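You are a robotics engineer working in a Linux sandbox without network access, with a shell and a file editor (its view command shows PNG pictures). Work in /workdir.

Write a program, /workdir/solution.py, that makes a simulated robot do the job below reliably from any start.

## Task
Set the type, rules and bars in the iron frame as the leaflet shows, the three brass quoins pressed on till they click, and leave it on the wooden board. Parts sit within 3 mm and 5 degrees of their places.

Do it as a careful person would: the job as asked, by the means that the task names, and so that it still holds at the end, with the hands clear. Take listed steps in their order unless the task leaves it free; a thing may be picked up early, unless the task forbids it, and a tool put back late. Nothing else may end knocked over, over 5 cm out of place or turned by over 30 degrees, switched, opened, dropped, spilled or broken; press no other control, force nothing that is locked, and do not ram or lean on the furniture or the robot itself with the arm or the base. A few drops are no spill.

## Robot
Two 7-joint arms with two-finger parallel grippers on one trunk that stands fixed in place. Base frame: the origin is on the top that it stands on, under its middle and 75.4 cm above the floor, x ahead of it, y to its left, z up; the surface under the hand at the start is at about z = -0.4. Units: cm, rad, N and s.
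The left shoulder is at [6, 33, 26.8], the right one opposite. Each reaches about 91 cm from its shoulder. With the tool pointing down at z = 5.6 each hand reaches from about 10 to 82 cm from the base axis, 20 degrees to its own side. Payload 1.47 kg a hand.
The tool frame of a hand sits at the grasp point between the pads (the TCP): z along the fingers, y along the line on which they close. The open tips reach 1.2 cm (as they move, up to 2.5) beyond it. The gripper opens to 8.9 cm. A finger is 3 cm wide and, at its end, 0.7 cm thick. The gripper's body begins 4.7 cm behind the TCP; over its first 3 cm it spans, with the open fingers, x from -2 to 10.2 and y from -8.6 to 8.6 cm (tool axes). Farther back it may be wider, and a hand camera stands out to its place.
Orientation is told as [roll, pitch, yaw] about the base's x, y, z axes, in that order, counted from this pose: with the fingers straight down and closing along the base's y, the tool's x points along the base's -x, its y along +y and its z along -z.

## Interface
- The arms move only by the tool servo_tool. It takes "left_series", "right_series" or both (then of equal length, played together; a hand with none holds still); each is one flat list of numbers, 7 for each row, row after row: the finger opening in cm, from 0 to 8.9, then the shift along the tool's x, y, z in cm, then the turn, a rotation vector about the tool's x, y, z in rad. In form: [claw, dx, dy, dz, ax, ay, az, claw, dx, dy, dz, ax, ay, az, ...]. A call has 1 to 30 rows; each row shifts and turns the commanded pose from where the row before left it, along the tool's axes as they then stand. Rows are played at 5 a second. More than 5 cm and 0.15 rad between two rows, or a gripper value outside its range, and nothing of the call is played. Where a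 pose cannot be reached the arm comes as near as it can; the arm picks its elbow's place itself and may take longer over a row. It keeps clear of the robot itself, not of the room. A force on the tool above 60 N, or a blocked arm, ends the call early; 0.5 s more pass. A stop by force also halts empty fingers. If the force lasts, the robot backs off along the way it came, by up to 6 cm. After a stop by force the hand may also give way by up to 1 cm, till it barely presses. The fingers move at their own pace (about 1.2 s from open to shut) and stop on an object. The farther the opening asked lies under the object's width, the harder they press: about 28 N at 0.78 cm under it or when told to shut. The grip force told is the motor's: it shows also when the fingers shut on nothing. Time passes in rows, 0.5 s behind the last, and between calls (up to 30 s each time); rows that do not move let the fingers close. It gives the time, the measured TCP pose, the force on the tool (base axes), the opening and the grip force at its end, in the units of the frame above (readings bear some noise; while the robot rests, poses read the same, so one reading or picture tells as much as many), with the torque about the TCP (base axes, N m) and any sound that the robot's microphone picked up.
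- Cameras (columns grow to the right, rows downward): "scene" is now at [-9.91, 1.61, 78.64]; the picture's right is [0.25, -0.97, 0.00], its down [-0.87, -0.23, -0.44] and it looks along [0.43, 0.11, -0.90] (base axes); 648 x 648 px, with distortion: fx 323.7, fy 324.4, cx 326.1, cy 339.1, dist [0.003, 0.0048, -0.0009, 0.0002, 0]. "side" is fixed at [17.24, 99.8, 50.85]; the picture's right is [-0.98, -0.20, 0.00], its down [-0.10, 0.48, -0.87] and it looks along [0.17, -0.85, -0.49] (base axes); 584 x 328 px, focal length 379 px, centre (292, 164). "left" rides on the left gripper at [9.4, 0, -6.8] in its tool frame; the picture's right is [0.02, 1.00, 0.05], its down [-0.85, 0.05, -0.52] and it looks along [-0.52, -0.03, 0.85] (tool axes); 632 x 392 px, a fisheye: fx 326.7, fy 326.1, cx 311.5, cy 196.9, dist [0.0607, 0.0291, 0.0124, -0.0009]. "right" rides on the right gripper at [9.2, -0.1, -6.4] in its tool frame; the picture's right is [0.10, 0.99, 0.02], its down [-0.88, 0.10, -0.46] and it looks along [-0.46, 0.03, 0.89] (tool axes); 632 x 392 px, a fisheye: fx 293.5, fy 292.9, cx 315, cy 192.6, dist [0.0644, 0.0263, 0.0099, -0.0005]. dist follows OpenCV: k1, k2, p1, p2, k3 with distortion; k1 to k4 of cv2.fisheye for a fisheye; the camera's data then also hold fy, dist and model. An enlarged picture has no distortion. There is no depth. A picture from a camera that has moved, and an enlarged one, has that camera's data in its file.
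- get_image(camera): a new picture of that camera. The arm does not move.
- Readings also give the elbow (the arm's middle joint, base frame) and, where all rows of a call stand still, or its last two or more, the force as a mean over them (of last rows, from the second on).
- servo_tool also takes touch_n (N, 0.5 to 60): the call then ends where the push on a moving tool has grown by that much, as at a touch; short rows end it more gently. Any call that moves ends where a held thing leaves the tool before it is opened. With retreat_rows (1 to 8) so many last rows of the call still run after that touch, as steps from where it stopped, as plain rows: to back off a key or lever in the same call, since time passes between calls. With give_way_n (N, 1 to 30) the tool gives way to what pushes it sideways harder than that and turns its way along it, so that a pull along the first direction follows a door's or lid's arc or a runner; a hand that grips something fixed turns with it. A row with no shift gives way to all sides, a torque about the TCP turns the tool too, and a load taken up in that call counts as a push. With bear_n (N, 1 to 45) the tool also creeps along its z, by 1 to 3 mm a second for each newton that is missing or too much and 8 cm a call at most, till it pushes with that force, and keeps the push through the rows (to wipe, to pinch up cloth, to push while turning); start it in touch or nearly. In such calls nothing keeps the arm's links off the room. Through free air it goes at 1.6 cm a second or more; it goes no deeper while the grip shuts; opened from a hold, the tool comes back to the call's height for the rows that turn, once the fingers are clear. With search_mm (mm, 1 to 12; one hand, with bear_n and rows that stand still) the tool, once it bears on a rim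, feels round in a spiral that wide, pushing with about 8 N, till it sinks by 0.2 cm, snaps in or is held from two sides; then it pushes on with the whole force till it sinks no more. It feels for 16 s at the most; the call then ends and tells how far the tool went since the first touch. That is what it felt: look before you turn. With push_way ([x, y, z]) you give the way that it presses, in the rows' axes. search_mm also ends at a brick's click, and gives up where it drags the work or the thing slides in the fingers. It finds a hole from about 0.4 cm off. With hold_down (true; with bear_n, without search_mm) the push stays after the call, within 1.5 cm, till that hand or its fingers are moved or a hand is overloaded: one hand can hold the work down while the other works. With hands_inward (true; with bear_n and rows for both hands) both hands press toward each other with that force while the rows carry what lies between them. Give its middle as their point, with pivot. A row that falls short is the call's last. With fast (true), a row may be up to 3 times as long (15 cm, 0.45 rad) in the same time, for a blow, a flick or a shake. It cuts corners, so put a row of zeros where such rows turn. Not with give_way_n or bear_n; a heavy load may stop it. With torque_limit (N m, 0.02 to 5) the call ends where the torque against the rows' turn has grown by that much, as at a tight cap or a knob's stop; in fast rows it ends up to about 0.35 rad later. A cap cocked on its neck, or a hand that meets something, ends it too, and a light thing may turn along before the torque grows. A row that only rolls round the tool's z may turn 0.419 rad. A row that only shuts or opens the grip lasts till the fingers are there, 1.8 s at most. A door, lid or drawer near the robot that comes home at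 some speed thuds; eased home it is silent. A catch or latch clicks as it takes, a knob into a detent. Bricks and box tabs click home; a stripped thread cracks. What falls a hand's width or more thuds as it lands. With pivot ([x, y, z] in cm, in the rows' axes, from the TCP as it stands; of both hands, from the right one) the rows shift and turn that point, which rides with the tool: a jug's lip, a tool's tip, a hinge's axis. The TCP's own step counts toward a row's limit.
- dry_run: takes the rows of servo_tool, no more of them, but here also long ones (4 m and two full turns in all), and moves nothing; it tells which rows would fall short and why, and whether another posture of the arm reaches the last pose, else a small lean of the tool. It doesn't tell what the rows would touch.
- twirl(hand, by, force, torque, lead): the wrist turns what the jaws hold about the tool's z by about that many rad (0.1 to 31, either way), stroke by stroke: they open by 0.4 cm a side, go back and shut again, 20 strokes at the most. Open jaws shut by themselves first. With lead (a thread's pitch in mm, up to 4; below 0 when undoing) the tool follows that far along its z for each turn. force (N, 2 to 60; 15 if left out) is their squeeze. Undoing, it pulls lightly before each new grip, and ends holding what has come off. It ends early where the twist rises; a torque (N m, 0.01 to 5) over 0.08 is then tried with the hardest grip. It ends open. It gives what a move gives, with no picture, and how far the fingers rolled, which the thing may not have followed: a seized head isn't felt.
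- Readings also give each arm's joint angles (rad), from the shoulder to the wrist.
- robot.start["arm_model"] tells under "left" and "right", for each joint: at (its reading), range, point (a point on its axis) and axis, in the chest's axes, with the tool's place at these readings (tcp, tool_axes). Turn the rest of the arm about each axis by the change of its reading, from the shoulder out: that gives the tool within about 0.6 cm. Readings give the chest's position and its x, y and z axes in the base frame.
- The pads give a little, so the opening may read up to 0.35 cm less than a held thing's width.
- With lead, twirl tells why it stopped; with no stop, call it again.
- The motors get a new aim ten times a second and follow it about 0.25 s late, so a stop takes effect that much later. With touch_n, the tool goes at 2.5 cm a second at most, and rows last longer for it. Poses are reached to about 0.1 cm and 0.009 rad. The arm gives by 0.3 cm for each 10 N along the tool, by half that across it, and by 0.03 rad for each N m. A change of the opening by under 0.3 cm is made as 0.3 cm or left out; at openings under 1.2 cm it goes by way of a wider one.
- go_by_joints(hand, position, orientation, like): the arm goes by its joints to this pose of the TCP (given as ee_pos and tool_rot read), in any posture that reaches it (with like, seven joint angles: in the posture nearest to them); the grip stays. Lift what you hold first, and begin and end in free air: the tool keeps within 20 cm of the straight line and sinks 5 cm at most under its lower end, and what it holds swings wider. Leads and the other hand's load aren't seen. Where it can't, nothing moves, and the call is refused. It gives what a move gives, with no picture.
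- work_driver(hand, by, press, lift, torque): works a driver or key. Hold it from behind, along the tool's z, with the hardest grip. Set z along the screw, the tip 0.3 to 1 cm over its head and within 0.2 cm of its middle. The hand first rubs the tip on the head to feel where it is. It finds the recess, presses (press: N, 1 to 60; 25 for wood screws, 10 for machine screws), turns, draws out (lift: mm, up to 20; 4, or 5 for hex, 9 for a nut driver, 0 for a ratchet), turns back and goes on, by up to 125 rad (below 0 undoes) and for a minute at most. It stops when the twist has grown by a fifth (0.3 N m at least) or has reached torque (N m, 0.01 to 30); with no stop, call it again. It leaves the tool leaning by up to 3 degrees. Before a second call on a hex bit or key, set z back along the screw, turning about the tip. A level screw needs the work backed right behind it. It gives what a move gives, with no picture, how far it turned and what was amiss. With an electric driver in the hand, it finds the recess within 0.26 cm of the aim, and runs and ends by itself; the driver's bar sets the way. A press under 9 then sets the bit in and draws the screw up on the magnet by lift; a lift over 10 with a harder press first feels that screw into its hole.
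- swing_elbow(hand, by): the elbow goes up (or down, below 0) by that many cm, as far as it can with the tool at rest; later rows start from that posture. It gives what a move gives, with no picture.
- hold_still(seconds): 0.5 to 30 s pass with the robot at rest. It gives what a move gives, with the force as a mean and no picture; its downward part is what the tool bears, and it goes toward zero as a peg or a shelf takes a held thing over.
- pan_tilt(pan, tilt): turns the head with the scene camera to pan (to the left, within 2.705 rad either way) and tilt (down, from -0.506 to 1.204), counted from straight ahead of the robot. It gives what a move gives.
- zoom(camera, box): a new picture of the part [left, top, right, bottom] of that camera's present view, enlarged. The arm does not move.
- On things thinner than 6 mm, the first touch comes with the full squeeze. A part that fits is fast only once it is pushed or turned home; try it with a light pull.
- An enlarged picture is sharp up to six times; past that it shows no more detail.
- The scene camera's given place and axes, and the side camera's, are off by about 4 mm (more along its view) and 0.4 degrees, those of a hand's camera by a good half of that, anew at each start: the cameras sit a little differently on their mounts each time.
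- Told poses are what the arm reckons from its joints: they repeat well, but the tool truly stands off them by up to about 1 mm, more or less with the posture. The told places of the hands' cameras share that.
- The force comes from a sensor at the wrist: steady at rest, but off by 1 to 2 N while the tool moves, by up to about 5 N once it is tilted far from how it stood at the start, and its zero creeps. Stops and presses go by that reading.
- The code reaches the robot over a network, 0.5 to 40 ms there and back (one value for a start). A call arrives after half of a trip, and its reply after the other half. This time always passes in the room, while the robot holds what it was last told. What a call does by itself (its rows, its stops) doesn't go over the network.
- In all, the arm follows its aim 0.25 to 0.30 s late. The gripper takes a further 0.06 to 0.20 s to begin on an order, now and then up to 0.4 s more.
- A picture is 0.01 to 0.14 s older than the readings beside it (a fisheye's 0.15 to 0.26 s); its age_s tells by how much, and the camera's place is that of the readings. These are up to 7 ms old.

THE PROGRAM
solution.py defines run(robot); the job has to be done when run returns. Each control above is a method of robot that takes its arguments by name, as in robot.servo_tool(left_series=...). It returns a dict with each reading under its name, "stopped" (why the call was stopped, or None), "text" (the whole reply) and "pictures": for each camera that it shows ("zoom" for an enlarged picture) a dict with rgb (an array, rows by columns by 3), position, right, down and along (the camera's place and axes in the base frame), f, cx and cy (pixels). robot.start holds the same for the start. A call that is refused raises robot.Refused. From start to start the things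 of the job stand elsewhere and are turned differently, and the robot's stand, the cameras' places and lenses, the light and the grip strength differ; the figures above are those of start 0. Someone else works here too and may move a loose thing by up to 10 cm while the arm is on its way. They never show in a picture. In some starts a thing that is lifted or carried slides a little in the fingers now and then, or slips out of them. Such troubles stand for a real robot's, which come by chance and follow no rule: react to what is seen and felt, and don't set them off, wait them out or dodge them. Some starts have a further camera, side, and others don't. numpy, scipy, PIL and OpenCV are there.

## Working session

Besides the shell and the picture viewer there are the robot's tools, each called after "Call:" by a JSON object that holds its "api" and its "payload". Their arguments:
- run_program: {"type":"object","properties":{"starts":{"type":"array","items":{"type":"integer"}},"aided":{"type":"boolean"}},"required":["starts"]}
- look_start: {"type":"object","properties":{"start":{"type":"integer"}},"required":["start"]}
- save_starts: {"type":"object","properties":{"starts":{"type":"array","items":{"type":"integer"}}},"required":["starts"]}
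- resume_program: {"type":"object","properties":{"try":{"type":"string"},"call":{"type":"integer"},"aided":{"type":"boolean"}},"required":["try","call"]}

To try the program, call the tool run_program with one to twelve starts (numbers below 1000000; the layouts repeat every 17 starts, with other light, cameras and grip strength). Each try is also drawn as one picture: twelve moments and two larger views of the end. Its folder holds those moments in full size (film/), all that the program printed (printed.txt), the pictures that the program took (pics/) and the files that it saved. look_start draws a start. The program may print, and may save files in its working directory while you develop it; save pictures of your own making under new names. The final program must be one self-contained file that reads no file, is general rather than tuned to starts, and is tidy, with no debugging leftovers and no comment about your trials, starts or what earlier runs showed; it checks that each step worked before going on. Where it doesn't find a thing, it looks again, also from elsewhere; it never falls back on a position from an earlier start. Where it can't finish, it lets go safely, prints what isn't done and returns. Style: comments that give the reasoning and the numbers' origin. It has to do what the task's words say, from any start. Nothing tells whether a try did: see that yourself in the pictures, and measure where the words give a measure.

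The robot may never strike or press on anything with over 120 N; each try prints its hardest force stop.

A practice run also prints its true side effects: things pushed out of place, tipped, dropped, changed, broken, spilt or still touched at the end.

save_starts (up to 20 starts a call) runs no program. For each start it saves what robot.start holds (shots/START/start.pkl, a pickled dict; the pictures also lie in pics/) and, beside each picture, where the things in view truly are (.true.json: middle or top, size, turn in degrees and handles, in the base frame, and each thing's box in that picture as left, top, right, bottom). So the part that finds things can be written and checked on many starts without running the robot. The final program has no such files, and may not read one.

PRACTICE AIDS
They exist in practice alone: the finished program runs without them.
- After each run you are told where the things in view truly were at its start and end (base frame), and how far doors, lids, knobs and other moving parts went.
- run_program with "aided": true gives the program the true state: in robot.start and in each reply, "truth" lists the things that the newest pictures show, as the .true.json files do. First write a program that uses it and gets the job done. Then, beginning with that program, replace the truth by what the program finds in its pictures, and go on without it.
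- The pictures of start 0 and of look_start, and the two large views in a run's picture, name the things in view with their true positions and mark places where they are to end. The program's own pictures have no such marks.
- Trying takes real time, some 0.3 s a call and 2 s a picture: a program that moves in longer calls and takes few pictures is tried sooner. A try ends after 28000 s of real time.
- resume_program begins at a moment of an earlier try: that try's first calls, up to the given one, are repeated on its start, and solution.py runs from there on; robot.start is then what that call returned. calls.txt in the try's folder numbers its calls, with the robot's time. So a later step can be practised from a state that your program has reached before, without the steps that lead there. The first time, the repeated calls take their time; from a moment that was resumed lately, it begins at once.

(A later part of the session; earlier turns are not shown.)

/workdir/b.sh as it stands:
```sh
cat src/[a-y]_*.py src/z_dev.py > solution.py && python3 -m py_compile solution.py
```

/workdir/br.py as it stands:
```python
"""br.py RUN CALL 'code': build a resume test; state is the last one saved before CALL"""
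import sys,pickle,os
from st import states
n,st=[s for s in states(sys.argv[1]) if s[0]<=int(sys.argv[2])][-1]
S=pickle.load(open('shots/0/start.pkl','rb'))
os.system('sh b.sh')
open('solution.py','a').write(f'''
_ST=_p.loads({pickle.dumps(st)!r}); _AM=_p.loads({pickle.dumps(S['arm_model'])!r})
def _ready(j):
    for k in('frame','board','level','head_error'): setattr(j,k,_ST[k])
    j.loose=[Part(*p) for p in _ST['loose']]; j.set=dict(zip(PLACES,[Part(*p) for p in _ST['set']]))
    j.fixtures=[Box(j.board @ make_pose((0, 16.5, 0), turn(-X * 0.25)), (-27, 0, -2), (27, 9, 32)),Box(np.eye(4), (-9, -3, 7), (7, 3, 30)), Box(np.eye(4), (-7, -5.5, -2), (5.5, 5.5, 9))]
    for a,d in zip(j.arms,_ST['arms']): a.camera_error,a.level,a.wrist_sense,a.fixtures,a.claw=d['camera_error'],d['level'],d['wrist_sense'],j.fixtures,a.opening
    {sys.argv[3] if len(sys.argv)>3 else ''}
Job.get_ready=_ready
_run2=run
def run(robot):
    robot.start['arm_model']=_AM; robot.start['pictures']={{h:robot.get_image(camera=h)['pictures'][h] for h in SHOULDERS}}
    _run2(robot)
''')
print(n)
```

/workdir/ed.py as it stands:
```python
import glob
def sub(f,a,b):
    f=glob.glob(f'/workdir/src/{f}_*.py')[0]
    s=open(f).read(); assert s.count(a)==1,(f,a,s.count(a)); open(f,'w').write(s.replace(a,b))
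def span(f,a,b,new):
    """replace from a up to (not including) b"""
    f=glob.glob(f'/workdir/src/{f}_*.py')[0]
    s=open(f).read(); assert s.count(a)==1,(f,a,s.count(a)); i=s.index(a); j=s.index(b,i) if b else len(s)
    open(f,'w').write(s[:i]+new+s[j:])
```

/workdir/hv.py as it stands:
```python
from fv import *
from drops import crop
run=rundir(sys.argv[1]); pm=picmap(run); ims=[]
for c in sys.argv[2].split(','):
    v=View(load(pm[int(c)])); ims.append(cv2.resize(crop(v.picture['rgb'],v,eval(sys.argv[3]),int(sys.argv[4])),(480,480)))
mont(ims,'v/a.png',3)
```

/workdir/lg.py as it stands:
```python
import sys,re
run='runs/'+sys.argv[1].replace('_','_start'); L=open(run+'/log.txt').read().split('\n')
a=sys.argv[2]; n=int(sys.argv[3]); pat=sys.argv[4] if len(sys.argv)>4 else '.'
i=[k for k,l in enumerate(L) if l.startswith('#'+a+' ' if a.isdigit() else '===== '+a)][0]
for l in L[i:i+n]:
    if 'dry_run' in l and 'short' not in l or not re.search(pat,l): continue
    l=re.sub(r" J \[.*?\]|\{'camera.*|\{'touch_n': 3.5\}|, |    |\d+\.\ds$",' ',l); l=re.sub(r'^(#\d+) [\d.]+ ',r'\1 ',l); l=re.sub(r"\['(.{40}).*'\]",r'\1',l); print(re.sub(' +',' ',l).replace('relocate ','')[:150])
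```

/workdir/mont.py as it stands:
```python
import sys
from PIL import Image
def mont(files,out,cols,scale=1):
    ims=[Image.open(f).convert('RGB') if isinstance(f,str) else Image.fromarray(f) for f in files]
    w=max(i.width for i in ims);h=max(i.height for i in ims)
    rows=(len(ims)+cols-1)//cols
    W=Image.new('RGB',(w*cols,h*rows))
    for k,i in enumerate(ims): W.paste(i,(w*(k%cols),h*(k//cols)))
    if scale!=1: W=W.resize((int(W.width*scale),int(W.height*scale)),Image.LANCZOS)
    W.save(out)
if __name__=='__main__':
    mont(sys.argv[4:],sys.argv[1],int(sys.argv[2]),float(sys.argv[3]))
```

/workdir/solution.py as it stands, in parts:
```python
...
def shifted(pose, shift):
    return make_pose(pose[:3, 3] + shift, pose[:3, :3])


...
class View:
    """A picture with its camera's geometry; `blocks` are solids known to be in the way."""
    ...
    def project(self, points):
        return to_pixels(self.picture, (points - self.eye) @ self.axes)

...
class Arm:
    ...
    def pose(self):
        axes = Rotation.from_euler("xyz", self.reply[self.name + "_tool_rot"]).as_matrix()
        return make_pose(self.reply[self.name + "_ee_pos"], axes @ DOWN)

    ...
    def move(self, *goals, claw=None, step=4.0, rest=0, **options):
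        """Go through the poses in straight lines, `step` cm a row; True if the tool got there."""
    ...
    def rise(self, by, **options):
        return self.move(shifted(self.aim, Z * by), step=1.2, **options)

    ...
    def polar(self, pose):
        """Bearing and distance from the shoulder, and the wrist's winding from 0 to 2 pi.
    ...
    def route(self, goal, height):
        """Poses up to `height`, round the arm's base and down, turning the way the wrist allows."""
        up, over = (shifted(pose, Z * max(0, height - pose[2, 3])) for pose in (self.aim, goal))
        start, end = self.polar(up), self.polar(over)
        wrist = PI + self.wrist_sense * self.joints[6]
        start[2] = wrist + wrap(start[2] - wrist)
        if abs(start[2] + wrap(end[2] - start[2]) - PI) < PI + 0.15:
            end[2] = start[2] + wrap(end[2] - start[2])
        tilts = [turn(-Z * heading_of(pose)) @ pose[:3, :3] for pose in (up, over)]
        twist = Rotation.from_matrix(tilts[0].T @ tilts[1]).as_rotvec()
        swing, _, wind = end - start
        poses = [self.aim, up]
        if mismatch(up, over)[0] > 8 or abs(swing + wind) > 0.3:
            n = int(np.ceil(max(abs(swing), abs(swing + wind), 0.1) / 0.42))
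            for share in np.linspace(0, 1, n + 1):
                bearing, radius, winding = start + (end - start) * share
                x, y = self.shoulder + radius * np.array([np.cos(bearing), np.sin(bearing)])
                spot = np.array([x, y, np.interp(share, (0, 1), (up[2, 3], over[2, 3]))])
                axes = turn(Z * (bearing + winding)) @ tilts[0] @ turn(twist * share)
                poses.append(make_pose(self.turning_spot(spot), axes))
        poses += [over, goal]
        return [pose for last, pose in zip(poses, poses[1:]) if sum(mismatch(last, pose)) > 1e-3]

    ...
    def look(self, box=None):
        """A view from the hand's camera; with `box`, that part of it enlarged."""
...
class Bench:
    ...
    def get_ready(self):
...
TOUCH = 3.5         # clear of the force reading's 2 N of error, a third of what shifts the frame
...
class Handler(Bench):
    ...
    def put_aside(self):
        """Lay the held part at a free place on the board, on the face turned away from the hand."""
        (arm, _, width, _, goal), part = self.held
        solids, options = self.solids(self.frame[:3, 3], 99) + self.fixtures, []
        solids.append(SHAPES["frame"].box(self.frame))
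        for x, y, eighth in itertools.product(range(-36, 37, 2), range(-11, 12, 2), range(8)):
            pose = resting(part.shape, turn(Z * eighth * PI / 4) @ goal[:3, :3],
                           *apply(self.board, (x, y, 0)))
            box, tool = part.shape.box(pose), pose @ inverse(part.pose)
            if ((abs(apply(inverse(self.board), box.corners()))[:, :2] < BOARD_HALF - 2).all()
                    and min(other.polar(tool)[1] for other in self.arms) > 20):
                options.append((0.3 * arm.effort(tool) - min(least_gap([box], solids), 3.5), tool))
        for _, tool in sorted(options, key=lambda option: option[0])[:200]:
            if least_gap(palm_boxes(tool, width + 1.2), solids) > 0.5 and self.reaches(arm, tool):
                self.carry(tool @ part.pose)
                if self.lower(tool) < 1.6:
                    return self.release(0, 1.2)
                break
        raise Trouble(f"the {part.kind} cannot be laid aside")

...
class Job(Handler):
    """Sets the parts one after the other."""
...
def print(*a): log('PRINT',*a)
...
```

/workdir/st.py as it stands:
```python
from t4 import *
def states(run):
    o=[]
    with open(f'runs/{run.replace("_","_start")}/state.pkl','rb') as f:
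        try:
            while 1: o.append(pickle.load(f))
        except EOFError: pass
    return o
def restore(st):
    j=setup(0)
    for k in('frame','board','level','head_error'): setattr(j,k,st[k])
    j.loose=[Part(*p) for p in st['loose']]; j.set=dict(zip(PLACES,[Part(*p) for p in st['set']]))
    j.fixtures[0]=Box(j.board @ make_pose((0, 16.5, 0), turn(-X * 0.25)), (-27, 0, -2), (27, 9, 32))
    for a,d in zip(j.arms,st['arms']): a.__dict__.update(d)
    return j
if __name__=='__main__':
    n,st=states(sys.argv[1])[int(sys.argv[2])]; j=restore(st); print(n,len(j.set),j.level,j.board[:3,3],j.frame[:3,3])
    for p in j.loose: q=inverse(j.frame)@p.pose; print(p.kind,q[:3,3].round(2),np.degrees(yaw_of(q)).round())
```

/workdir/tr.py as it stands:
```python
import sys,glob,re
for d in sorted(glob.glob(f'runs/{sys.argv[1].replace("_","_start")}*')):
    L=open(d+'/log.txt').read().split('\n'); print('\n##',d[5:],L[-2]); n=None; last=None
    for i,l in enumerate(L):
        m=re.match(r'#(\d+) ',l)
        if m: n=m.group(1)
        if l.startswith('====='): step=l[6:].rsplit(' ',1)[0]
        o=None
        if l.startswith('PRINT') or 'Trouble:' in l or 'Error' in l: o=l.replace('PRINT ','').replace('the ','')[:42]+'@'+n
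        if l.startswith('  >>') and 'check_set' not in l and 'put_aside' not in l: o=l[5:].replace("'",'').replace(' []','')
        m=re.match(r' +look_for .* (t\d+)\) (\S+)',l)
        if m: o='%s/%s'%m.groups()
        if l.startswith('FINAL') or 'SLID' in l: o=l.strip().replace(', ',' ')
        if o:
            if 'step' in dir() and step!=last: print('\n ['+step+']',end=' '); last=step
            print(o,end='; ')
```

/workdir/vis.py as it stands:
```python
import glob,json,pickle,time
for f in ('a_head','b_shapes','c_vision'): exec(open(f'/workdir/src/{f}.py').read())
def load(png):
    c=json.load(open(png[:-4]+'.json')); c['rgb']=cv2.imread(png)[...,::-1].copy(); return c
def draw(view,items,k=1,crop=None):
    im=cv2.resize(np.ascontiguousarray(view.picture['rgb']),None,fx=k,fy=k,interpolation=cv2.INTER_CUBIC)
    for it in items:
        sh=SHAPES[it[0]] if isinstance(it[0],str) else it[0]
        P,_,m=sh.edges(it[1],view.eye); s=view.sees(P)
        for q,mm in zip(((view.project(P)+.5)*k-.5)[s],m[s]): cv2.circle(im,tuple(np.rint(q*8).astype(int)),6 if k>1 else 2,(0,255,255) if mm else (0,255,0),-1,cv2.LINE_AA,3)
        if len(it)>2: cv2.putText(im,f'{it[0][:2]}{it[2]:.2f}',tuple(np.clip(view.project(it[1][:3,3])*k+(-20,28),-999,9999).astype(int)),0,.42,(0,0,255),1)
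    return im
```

```bash
cd /workdir; python3 tr.py 026 | sed 's/FINAL \([0-9]*\) .*\]\]/FINAL \1/' | cut -c1-520
```

```text
## 026_start172 real 4435 cpu 723

 [rule] FORCED DROP@49; rule did not come along@51; t88/0.87; move_aside [rule]; hand_over; 
 [star] SLID star 0.22; 
 [O] SLID O 0.34; 
 [rule] FORCED DROP@336; rule did not come along@338; t9/0.58; t13/0.58; t97/0.65; move_aside [rule]; fingers did not close on rule@403; t90/0.76; move_aside [rule]; hand_over; 
 [D] D did not come along@560; t0/1.12; 
 [U] FORCED DROP@626; U did not come along@628; t0/1.08; FORCED DROP@662; U did not come along@664; t0/0.93; SLID U 0.48; 
 [S] fingers met something on way down to S@780; t0/1.07; 
 [quoin] quoin does not find its pin@1062; quoin does not find its pin@1153; quoin does not find its pin@1241; quoin did not come along@1270; t90/0.69; move_aside [quoin]; DEV ABORT@1296; FINAL 19; Not set: quoin@1311; 
## 026_start174 real 3375 cpu 718

 [N] SLID N 0.22; 
 [P] SLID P 0.41; 
 [star] FORCED DROP@249; star did not come along@251; t0/1.14; 
 [S] S is not where it was@500; t0/1.07; 
 [short bar] FORCED DROP@626; short bar did not come along@628; t87/0.79; 
 [rule] move_aside [short bar]; make_room [short bar]; move_aside [rule]; drag_clear [short bar]; t88/0.79; move_aside [short bar]; make_room [short bar]; move_aside [S]; move_aside [rule]; move_aside [rule]; drag_clear [short bar]; t90/0.78; move_aside [S]; make_room [S]; move_aside [rule]; move_aside [short bar]; drag_clear [S]; t0/0.97; move_aside [rule]; make_room [rule]; move_aside [long bar]; move_aside [S]; move_aside [short bar]; drag_clear [rule]; t9/0.66; move_aside [short bar]; make_room [short bar]; mov
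## 026_start175 real 2772 cpu 311

 [E] FORCED DROP@171; E did not come along@173; t0/0.85; 
 [short bar] FORCED DROP@613; short bar did not come along@615; t82/0.78; move_aside [short bar]; hand_over; short bar does not come down beside type@689; FORCED DROP@703; short bar did not come along@705; t0/0.86; 
 [quoin] quoin is not where it was@766; t0/0.74; FINAL 20; The forme is set and all three quoins have@924; 
## 026_start178 real 3471 cpu 566

 [N] FORCED DROP@135; N did not come along@137; t50/0.91; move_aside [N]; N is not where it was@170; t49/0.89; move_aside [N]; N is not where it was@206; t50/0.90; move_aside [N]; N is not where it was@236; t49/0.91; move_aside [N]; hand_over; 
 [O] finger did not get behind O@545; t0/1.03; finger did not get behind O@579; t0/1.03; 
 [I] FORCED DROP@648; I did not come along@653; t0/0.78; 
 [quoin] FINAL 20; The forme is set and all three quoins have@1031; 
## 026_start180 real 3563 cpu 722

 [P] P is not where it was@247; t0/0.87; 
 [T] T did not come along@503; t0/0.91; 
 [long bar] FORCED DROP@649; long bar did not come along@651; t88/0.80; move_aside [long bar]; hand_over; long bar does not come down beside type@735; long bar does not come down beside type@771; FORCED DROP@785; long bar did not come along@787; t0/0.66; t0/0.68; fingers met something on way down to long @834; t0/0.68; FORCED DROP@868; long bar did not come along@870; t85/0.70; move_aside [long bar]; move_aside [long bar]; make_room [long bar]; drag_clear [long bar]; t90/0.61; t73/0.59; t69/0.36; 
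 [rule] move_aside [long bar]; make_room [long bar]; move_aside [rule]; rule is not where it was@966; t80/0.76; move_aside [long bar]; make_room [long bar]; move_aside [rule]; drag_clear [long bar]; DEV ABORT@995; FINAL 14 []; Not set: rule, long bar, short bar, quoin,@1016; 
## 026_start184 real 3600 cpu 513

 [P] FORCED DROP@189; P did not come along@194; t174/0.43; t0/0.87; 
 [O] FORCED DROP@375; O did not come along@377; t0/0.90; 
 [I] FORCED DROP@429; I did not come along@431; t90/0.77; move_aside [I]; hand_over; 
 [T] FORCED DROP@588; T did not come along@590; t180/0.86; move_aside [T]; hand_over; move_aside [T]; hand_over; SLID T 0.21; T cannot be laid aside@672; 
 [quoin] quoin did not come along@846; t90/0.63; t90/0.59; t99/0.44; move_aside [quoin]; hand_over; quoin cannot be laid aside@962; FINAL 20; The forme is set and all three quoins have@1081; 
## 026_start186 real 2879 cpu 361

 [U] FORCED DROP@369; U did not come along@371; t90/0.68; move_aside [U]; hand_over; FORCED DROP@421; U did not come along@423; t0/0.92; 
 [S] S is not where it was@512; t0/1.05; 
 [short bar] FORCED DROP@644; short bar did not come along@646; t0/0.87; 
 [quoin] FORCED DROP@717; quoin did not come along@719; t90/0.72; move_aside [quoin]; hand_over; SLID quoin 0.27; FINAL 20; The forme is set and all three quoins have@889; 
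## 026_start187 real 2890 cpu 465

 [star] FORCED DROP@232; star did not come along@234; t1/1.10; 
 [rule] FORCED DROP@292; rule did not come along@294; t82/0.78; move_aside [rule]; hand_over; FORCED DROP@352; rule did not come along@354; t0/0.64; t9/0.64; FORCED DROP@405; rule did not come along@407; t9/0.55; t1/0.67; 
 [quoin] FINAL 20; The forme is set and all three quoins have@879; 
```

```bash
cd /workdir && grep -E "QUOIN|INHAND quoin|PRESS|PRINT" runs/026_start172/log.txt | tail -78 | sed 's/QUOIN \[.*\]//; s/INHAND/\nINHAND/' | tr -s ' \n' ' ' | cut -c1-1300; echo; python3 lg.py 026_172 998 14 | cut -c1-150
```

```text
PRINT FORCED DROP PRINT the U did not come along PRINT the fingers met something on the way down to the S INHAND quoin -0.08 0 0.64 0.14 PRESS 0.18 INHAND quoin 0.04 0 0.59 0.14 PRESS 0.16 INHAND quoin -0.04 0 0.63 1.2 1.21 1.2 1.2 1.18 1.2 1.19 1.19 1.2 1.2 1.19 1.2 1.5 1.19 1.18 1.19 1.5 1.18 1.48 PRINT the quoin does not find its pin INHAND quoin -0.14 0 0.69 INHAND quoin -0.04 0 0.69 1.24 1.23 1.21 1.21 1.19 1.23 1.22 1.22 1.21 1.24 1.22 1.22 1.49 1.21 1.21 1.2 1.21 1.21 1.53 PRINT the quoin does not find its pin INHAND quoin -0.03 0 0.79 INHAND quoin -0.01 0 0.75 1.21 1.23 1.21 1.22 1.22 1.21 1.22 1.23 1.2 1.23 1.2 1.23 1.52 1.21 1.19 1.21 1.52 1.23 1.52 PRINT the quoin does not find its pin INHAND quoin 0.03 0 0.8 PRINT the quoin did not come along PRINT DEV ABORT PRINT Not set: quoin 

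#998 get_image 
 quoin (30.77 -35.09 0.92 y0.0 t0) 0.67 d0.06 
 choose_grasp right h180 tilt0 w1.4 o2.56 (30.77 -35.09 0.92 y0.0 t0) 
#999 R [30.78 -35.04 8.38] [0 0 -180] F [-0.7 0.4 1.0] w 2.61 0.1 
#1000 get_image 
 quoin (30.76 -35.09 0.92 y0.0 t0) 0.68 d0.01 
 choose_grasp right h180 tilt0 w1.4 o2.56 (30.76 -35.09 0.92 y0.0 t0) 
#1001 R [30.86 -35.08 5.37] [0 0 -180] F [-1.3 0.2 0.4] w 2.61 0.0 
#1002 R [30.87 -35.08 5.38] [0 0 -180] F [-1.0 0.4 0.9] w 1.36 13.8 
#1003 R [34.51 -14.27 9.32] [0 0 -137] F [-0.8 0.2 0.0] w 1.36 14.5 
#1004 get_image 
 INHAND quoin -0.04 0 0.63
 frame (30.94 -6.21 0.92 y-77.3 t0) 0.58 d0.05 
 frame (30.94 -6.21 0.92 y-77.3 t0) 0.58 d0.05 
```

View /workdir/runs/026_start178/film.png

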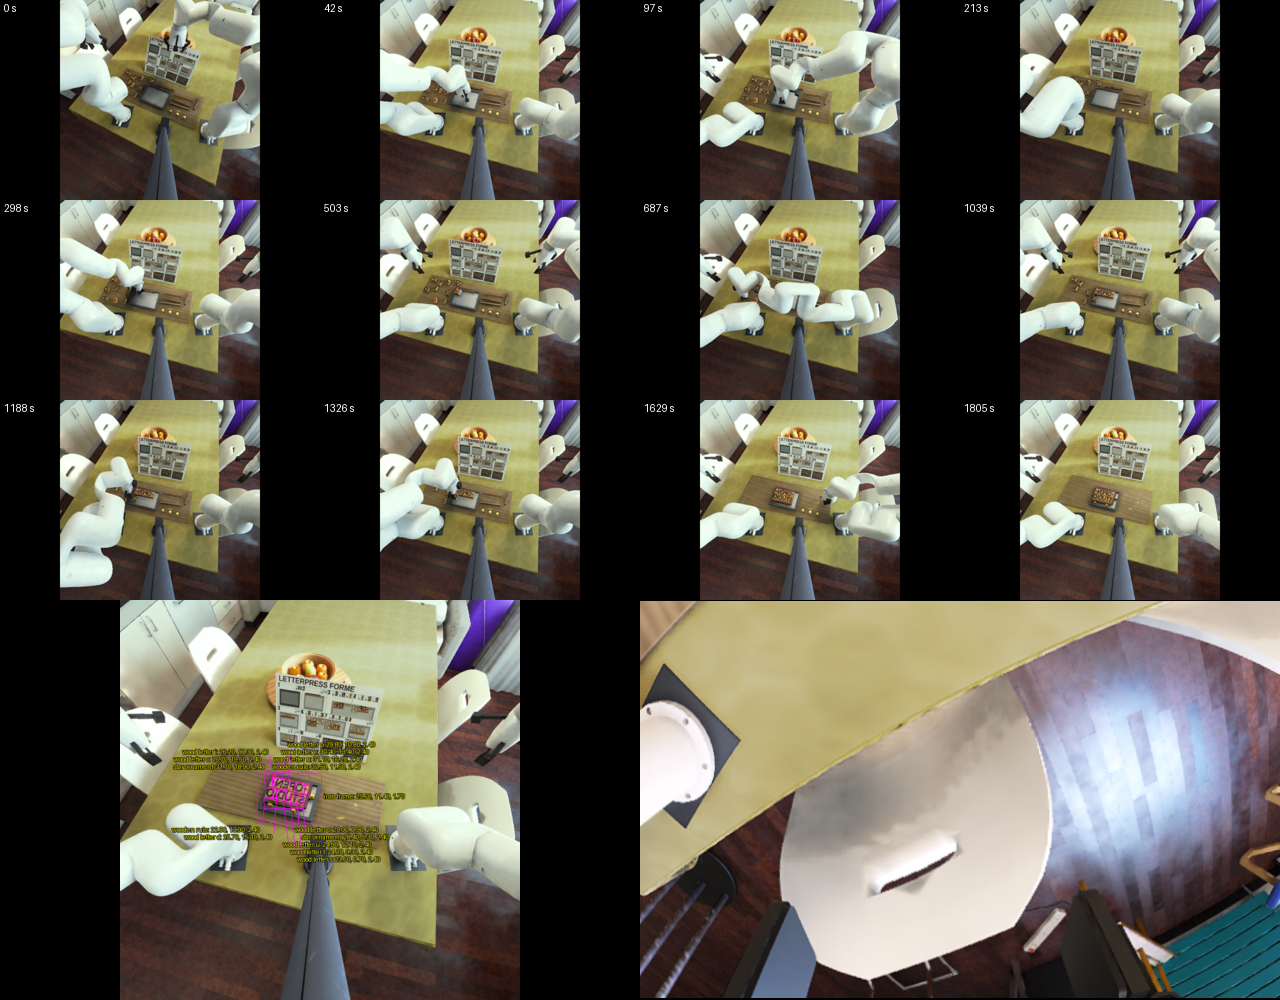

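```bash
cd /workdir && cat > t.py <<'EOF'
from fv import *
ims=[]
for f in sorted(glob.glob('runs/026_start178/film/*.png'))[1:]:
    im=cv2.resize(cv2.imread(f)[35:105,275:355,::-1],None,fx=3,fy=3,interpolation=cv2.INTER_CUBIC); cv2.putText(im,f.split('_')[-1][:-4],(3,14),0,.5,(0,0,255)); ims.append(im)
mont(ims,'v/b.png',6)
EOF
python3 t.py; python3 fv.py 026 172:1004,172:-1004 1 2; python3 lg.py 026_172 1005 6 | cut -c1-100; grep -E "relocate frame|calibrate_arm|GAPS.*bar|FINAL" runs/026_start172/log.txt | uniq | awk 'NR<4 || NR%22==0 || /GAPS|FINAL/' | cut -c1-130
```

```text
#1005 R [34.53 -14.26 8.86] [0 0 -137] F [-1.1 0.3 0.4] w 1.36 14.4 
#1006 R [34.51 -14.27 7.75] [0 0 -137] F [-1.0 0.1 0.4] w 1.36 14.5 
#1007 R [34.56 -14.15 7.08] [0 0 -137] F [-0.9 0.1 1.5] w 1.36 14.6 ["stopped in row 6 (right hand):
 QUOIN [0. 0. 0.] 1.2
#1008 R [34.51 -14.18 7.71] [0 0 -137] F [-1.0 0.5 0.0] w 1.36 14.8 
#1009 R [34.25 -14.3 7.79] [0 0 -137] F [-1.2 0.4 0.0] w 1.36 14.5 
    relocate frame (30.80 -7.20 0.50 y-77.6 t0) 0.63 d0.09 0.0s
    relocate frame (29.42 -7.45 0.50 y102.4 t0) 0.25 d0.08 0.0s
    relocate frame (30.80 -7.20 0.50 y102.5 t0) 0.31 d0.09 0.0s
    relocate frame (30.61 -6.28 0.73 y-77.3 t0) 0.71 d0.11 0.0s
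    relocate frame (24.22 10.82 0.92 y12.5 t0) 0.13 d0.06 0.0s
    relocate frame (30.53 -4.83 0.92 y-77.1 t0) 0.56 d1.46 0.1s
    relocate frame (30.87 -6.32 0.92 y-77.3 t0) 0.83 d0.07 0.0s
    relocate frame (30.87 -6.31 0.92 y102.8 t0) 0.38 d0.06 0.1s
    GAPS long bar [0.36 0.45] -0.1
    GAPS long bar [0.03 0.02] 0.1
    GAPS short bar [0.57 0.07] 2.1
    GAPS short bar [0.12 0.05] 1.9
    relocate frame (30.94 -6.21 0.92 y-77.3 t0) 0.58 d0.05 0.1s
FINAL 19 [[0.17, -0.05, 0.16], [0.2, 0.0, -0.05], [0.06, 0.01, -0.02], [0.02, -0.02, 0.03]]
```

View /workdir/v/b.png

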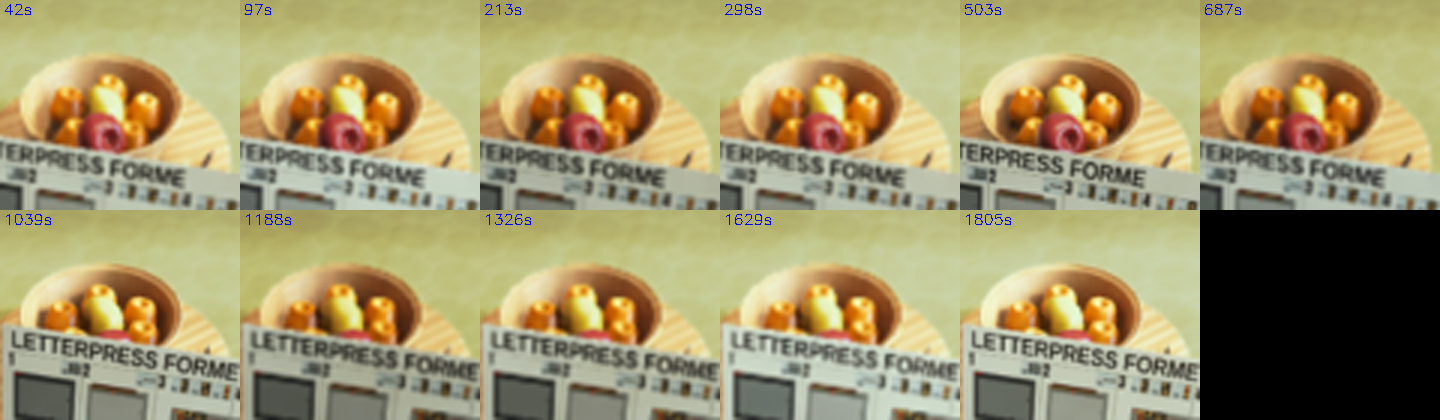

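View /workdir/v/a.png

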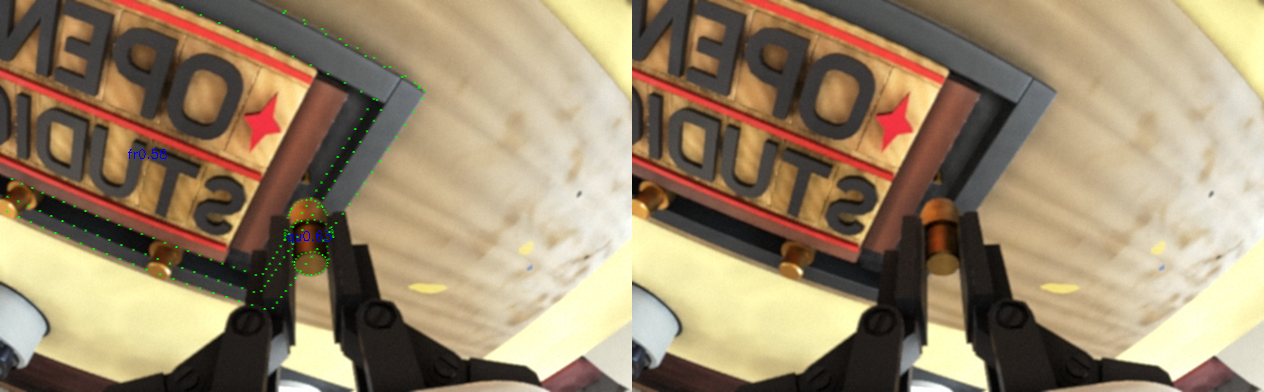

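```bash
cd /workdir && for f in runs/*/log.txt; do x=$(grep QUOIN $f | awk '$NF>0.5 {printf "%s ",$NF}' | cut -c1-60); [ -n "$x" ] && echo $f $x; done; grep get_image runs/026_start172/log.txt | awk -F'[# ]' '$2>1000 {printf "%s ",$2}'; echo; python3 lg.py 026_172 860 70 "GAPS|relocate short|ST|=====" | cut -c1-110; python3 lg.py 026_178 262 44 "^#[0-9]+ [RL]|>>|choose" | cut -c1-105
```

```text
runs/009_start7/log.txt 5.31] 5.25] 5.25]
runs/017_start128/log.txt 2.49 2.56 2.51 2.58 1.05 1.03 0.67 0.85 0.82 1.01 0.56 1.06
runs/026_start172/log.txt 1.2 1.21 1.2 1.2 1.18 1.2 1.19 1.19 1.2 1.2 1.19 1.2 1.5 1.1
runs/026_start175/log.txt 0.55
runs/026_start186/log.txt 0.57
1004 1074 1081 1089 1091 1095 1162 1169 1177 1179 1183 1250 1257 1265 1267 1280 1292 1294 1296 1306 1308 1310 
#864 L [25.82 -7.47 4.29] [0 0 103] F [-0.2 0.2 1.0] w 0.81 20.8 ["stopped in row 11 (left hand): the force on
 GAPS rule [1.81 1.61] -0.1
 GAPS rule [1.73 0.07] 0.3
 GAPS rule [0.01 0.07] 0.3
===== long bar 0
 >> check_set []
 >> move_aside ['N']
 choose_grasp left h64 tilt26 w4.2 o5.40 (30.76 16.90 2.50 y-116.7 t49) 
 choose_grasp left h64 tilt26 w4.2 o5.40 (30.76 16.95 2.50 y-116.8 t49) 
 choose_grasp left h64 tilt26 w4.2 o5.40 (30.75 16.95 2.50 y-116.7 t49) 
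 >> hand_over []
 >> put_aside []
```

```bash
cd /workdir && awk -F'[# ]' '/^#/{n=$2} n>=268 && n<=300' runs/026_start178/log.txt | grep -v -E "dry_run|get_image|relocate" | sed 's/,//g; s/ w .* J/ J/' | cut -c1-150; python3 hv.py 026_172 1306,1308,1310 "(33.5,-13,2)" 90
```

```text
    choose_grasp left h64 tilt26 w4.2 o5.40 (30.75 16.95 2.50 y-116.7 t49) 0.1s
#269 654.0 L [30.61 16.51 6.8] [1 26 65] F [-0.5 -0.3 0.0] J [0.9 -0.6 -2.1] {'touch_n': 3.5}  
#270 655.9 L [30.6 16.52 6.81] [1 26 65] F [-0.5 -0.2 0.3] J [0.9 -0.6 -2.1]   
  >> hand_over []
#271 658.4 L [29.96 13.69 21.1] [0 45 89] F [-0.3 -0.5 -0.3] J [0.7 -0.5 -1.6]   
#272 663.1 R [29.92 -4.38 18.82] [0 -45 90] F [-0.3 -0.4 -0.5] J [-0.3 0.8 1.2]   
#273 665.5 L [29.99 6.53 14.03] [0 45 90] F [-0.2 -0.3 -0.5] J [1.2 -0.6 -2.0]   
    INHAND N 0.07 0 0.8
#275 670.2 R [29.92 2.74 11.75] [0 -45 90] F [-0.3 -0.6 -0.3] J [-0.5 1.3 1.0] {'touch_n': 3.5}  
#276 671.9 R [29.97 2.67 11.77] [0 -45 90] F [0.2 -1.3 -0.2] J [-0.5 1.3 1.0]   
#277 673.0 L [29.98 6.55 14.02] [0 45 90] F [-0.4 -0.3 -0.1] J [1.2 -0.6 -2.0]   
#278 675.4 L [29.99 13.58 21.16] [0 45 90] F [-0.4 -0.4 -0.1] J [0.7 -0.4 -1.6]   
#279 677.7 R [29.92 -4.43 18.84] [0 -45 90] F [-0.2 -0.4 -0.5] J [-0.3 0.8 1.2]   
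#280 681.1 L [30.34 53.64 25.97] [0 0 130] F [-0.6 -0.2 -0.1] J [-0.1 -0.5 -1.3]   
  >> put_aside []
#287 687.4 R [25.88 41.1 7.94] [0 -14 90] F [-0.1 -0.6 -0.2] J [-1.5 2.1 2.5]   
    INHAND N -0.04 0 0.68
#289 688.3 R [25.89 41.05 6.98] [0 -14 90] F [-0.7 -0.3 -0.8] J [-1.5 2.1 2.5]   
#290 691.4 R [25.9 41.06 3.99] [0 -14 90] F [-0.3 -0.3 0.8] J [-1.5 2.1 2.5] {'touch_n': 3.5} ["stopped in row 13 (right hand): the force on the tool 
#291 692.5 R [25.9 41.06 3.98] [0 -14 90] F [-0.2 -0.1 0.1] J [-1.5 2.1 2.5]   
#292 693.9 R [25.96 41.07 7.5] [0 -14 90] F [-0.5 -0.1 -0.2] J [-1.5 2.1 2.5]   
===== N 5
#293 696.4 R [25.96 40.99 14.03] [0 -14 90] F [-0.4 -0.1 -0.2] J [-1.5 2.0 2.6]   
#294 697.2 R [25.93 41.0 14.02] [0 -14 90] F [-0.5 -0.1 0.0] J [-1.5 2.0 2.6]   
#295 go_by_joints REFUSED it found no way there; nothing moved
#296 701.9 R [64.72 4.66 18.46] [-1 -10 132] F [-2.5 -2.0 10.2] J [-2.5 2.4 1.3]  ['right hand out of reach approached as far as the arm can: row 15 (
#297 703.1 R [58.93 7.71 19.39] [-2 -9 143] F [-1.9 -0.8 1.7] J [-2.1 2.2 1.0]  ['stopped in row 2 (right hand): the held thing left the tool; the com
#299 703.9 R [58.9 7.71 19.43] [-2 -9 143] F [-1.8 -0.8 0.9] J [-2.1 2.2 1.0]   
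#300 705.1 R [63.29 6.82 20.32] [-3 -8 144] F [-2.4 4.5 10.1] J [-2.5 2.4 1.1]  ['right hand out of reach approached as far as the arm can: row 3 (row
```

View /workdir/v/a.png

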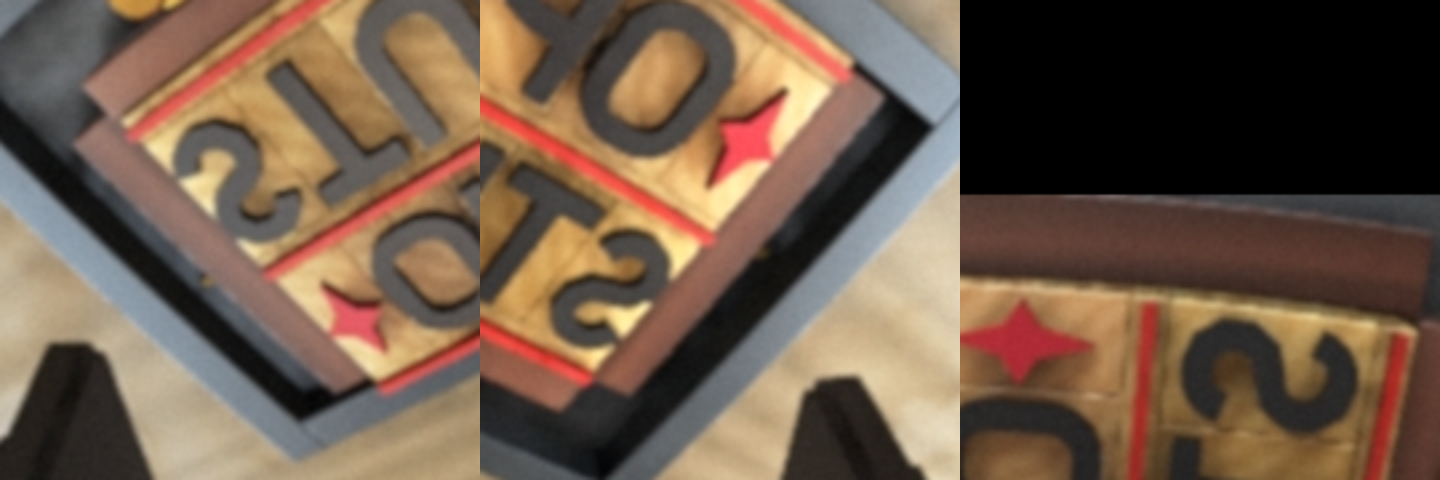

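```bash
cd /workdir && python3 - <<'EOF'
import cv2,glob,numpy as np
f=sorted(glob.glob('runs/026_start178/film/*.png'))
cv2.imwrite('v/b.png',cv2.resize(np.hstack([cv2.imread(x)[40:300,120:520] for x in f[6:8]]),None,fx=1.6,fy=1.6))
EOF
```

```text
(no output)
```

View /workdir/v/b.png

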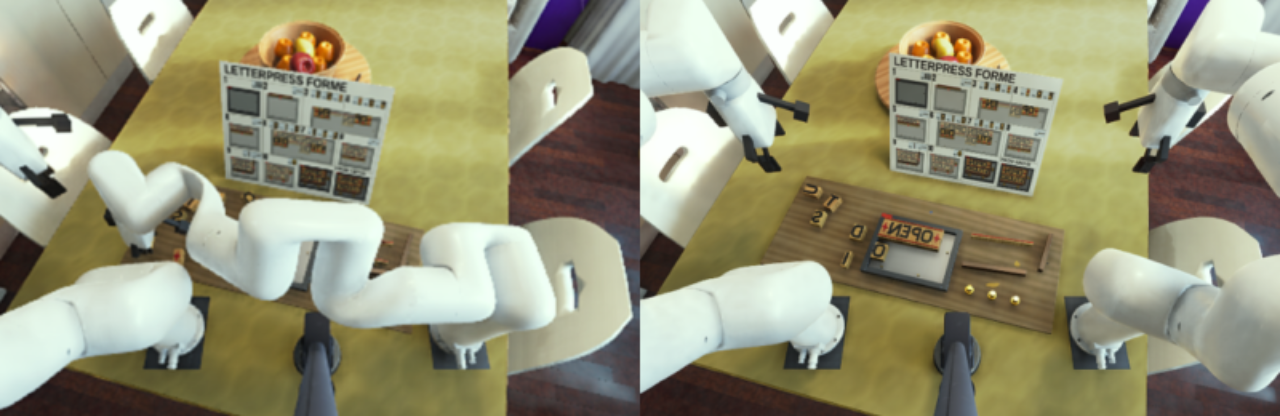

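```bash
cd /workdir && cat > e1.py <<'EOF'
from ed import *
sub('d','''                spot = np.array([x, y, np.interp(share, (0, 1), (up[2, 3], over[2, 3]))])
''','''                x = min(x, max(up[0, 3], over[0, 3], self.shoulder[0] + 27))    # no wide swing ahead
                spot = np.array([x, y, np.interp(share, (0, 1), (up[2, 3], over[2, 3]))])
''')
sub('e','(-27, 0, -2), (27, 9, 32))','(-27, 0, -2), (27, 50, 45))')
sub('f','''                    and min(other.polar(tool)[1] for other in self.arms) > 20):''','''                    and arm.polar(tool)[1] < 62 and all(a.polar(tool)[1] > 20 for a in self.arms)):''')
EOF
python3 e1.py; sed -i 's/(27, 9, 32)/(27, 50, 45)/' br.py st.py t4.py
python3 br.py 026_172 1006 ""; cat >> solution.py <<'EOF'
def _run(robot):
    j=Job(robot); j.get_ready(); arm=j.arms[1]; arm.claw=.56; top=arm.pose; F=j.frame[:3,:3]; seat=5.88
    def probe(x,y,n=TOUCH):
        p=shifted(top,F@(x,y,0)); arm.move(p,step=1); arm.move(shifted(p,-2.1*Z),step=.2,touch_n=n); return round(arm.pose[2,3]-seat,2)
    def shot(name):
        h=View(robot.get_image(camera='scene')['pictures']['scene']); c=h.project(arm.pose[:3,3]-3*Z)
        a=robot.zoom(camera='scene',box=[*(c-25),*(c+25)])['pictures']['zoom']['rgb']; b=arm.look([240,130,380,270]).picture['rgb']
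        cv2.imwrite(name,np.hstack([cv2.resize(x,(500,500)) for x in (a,b)])[...,::-1])
    _b.print(probe(0,0),arm.reply['right_ft_torque']); arm.move(rest=3); shot('probe.png'); arm.rise(.8)
    o=[]
    for y in (-1.6,-1.2,-.8,-.6,.6,.8,1.2,1.6): o.append(probe(0,y)); arm.move(shifted(top,F@(0,y,0)),step=1)
    _b.print(*o)
EOF
```

```text
994
```

Call:
{"api": "resume_program", "payload": {"try": "026_start172", "call": 1006}}

```text
start 172: the program ran to its end; ended at 1804 s after 33 calls; force stops 0; side effects: forme quoin is still touched; picture: runs/027_start172/film.png
truly, at the start (base frame, cm): iron frame middle [30.7, -6.3, 1.8], turned -77.0 degrees; wooden board top [32.6, -5.9, -0.1], turned -77.0 degrees; wooden rule middle [45.5, -25.6, 1.9], turned 104.0 degrees; star ornament middle [26.7, 17.0, 1.9], turned 117.0 degrees; wood letter n middle [41.6, 9.0, 1.9], turned -129.0 degrees; wood letter e middle [35.8, 11.7, 1.9], turned 14.0 degrees; wood letter p middle [25.4, 27.9, 1.9], turned 95.0 degrees; wood letter o middle [32.8, 29.9, 1.9], turned 136.0 degrees; star ornament middle [5.7, 10.1, 1.1], turned -86.0 degrees; wooden rule middle [42.3, -24.7, 1.9], turned 105.0 degrees; wood letter o middle [17.1, 26.5, 1.9], turned 96.0 degrees; wood letter i middle [21.2, 7.6, 1.9], turned -77.0 degrees; wood letter d middle [28.6, 9.3, 1.9], turned -77.0 degrees; wood letter u middle [32.7, 22.0, 1.9], turned 104.0 degrees; wood letter t middle [41.7, 15.1, 1.9], turned 23.0 degrees; wood letter s middle [16.4, 21.2, 1.9], turned 103.0 degrees
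truly, at the end (base frame, cm): iron frame middle [30.7, -6.3, 1.8], turned -77.0 degrees; wooden board top [32.6, -5.9, -0.1], turned -77.0 degrees; wooden rule middle [32.0, -4.3, 2.4], turned 103.0 degrees; star ornament middle [32.9, 3.1, 2.4], turned 103.0 degrees; wood letter n middle [33.5, 0.4, 2.4], turned -77.0 degrees; wood letter e middle [34.1, -2.4, 2.4], turned -77.0 degrees; wood letter p middle [34.7, -5.0, 2.4], turned -77.0 degrees; wood letter o middle [28.1, 1.4, 2.4], turned 103.0 degrees; star ornament middle [36.0, -10.5, 2.4], turned -77.0 degrees; wooden rule middle [36.9, -3.1, 2.4], turned 103.0 degrees; wood letter o middle [35.4, -7.9, 2.4], turned 103.0 degrees; wood letter i middle [28.6, -0.8, 2.4], turned -77.0 degrees; wood letter d middle [29.1, -3.0, 2.4], turned -77.0 degrees; wood letter u middle [29.8, -6.0, 2.4], turned -77.0 degrees; wood letter t middle [30.5, -8.8, 2.4], turned -77.0 degrees; wood letter s middle [31.1, -11.4, 2.4], turned 103.0 degrees
1.91 [-0.09, -0.2, 0.02]
1.89 1.93 1.91 1.9 1.91 1.92 1.92 1.91
```

View /workdir/runs/027_start172/probe.png

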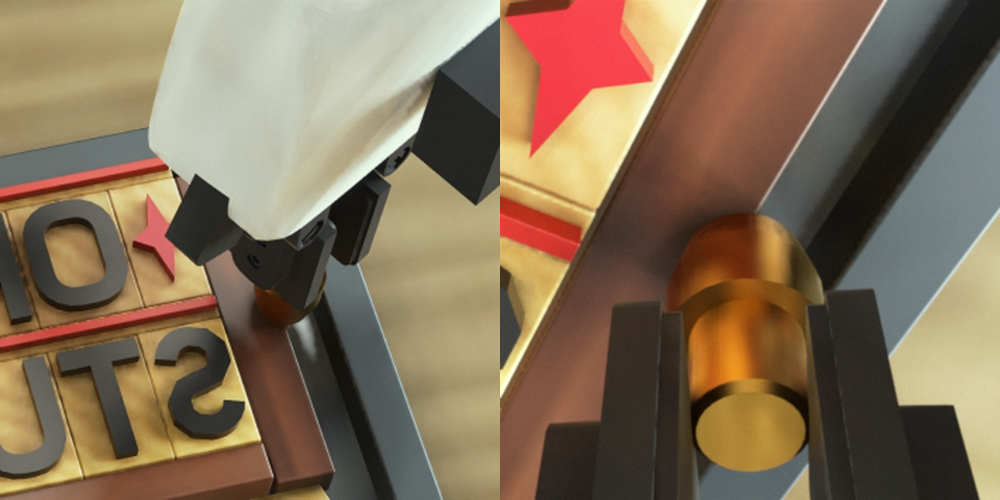

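```bash
cd /workdir && ls && wc -l src/*.py
```

```text
__pycache__
b.sh
br.py
bs.sh
calib3.npy
cands.pkl
dev0.py
drops.py
e1.py
ed.py
exp_drop.py
fc.py
fv.py
hv.py
ih.py
lg.py
m2.py
m3.py
m4.py
meas.py
mont.py
pics
runs
shots
solution.py
src
st.py
start0
stress.py
t.py
t1.py
t10.py
t11.py
t12.py
t13.py
t14.py
t15.py
t2.py
t3.py
t4.py
t5.py
t6.py
t7.py
t8.py
t9.py
tr.py
truths.py
v
vis.py
   124 src/a_head.py
   159 src/b_shapes.py
   432 src/c_vision.py
   272 src/d_arm.py
   408 src/e_bench.py
   339 src/f_job.py
   318 src/g_job.py
    76 src/z_dev.py
  2128 total
```

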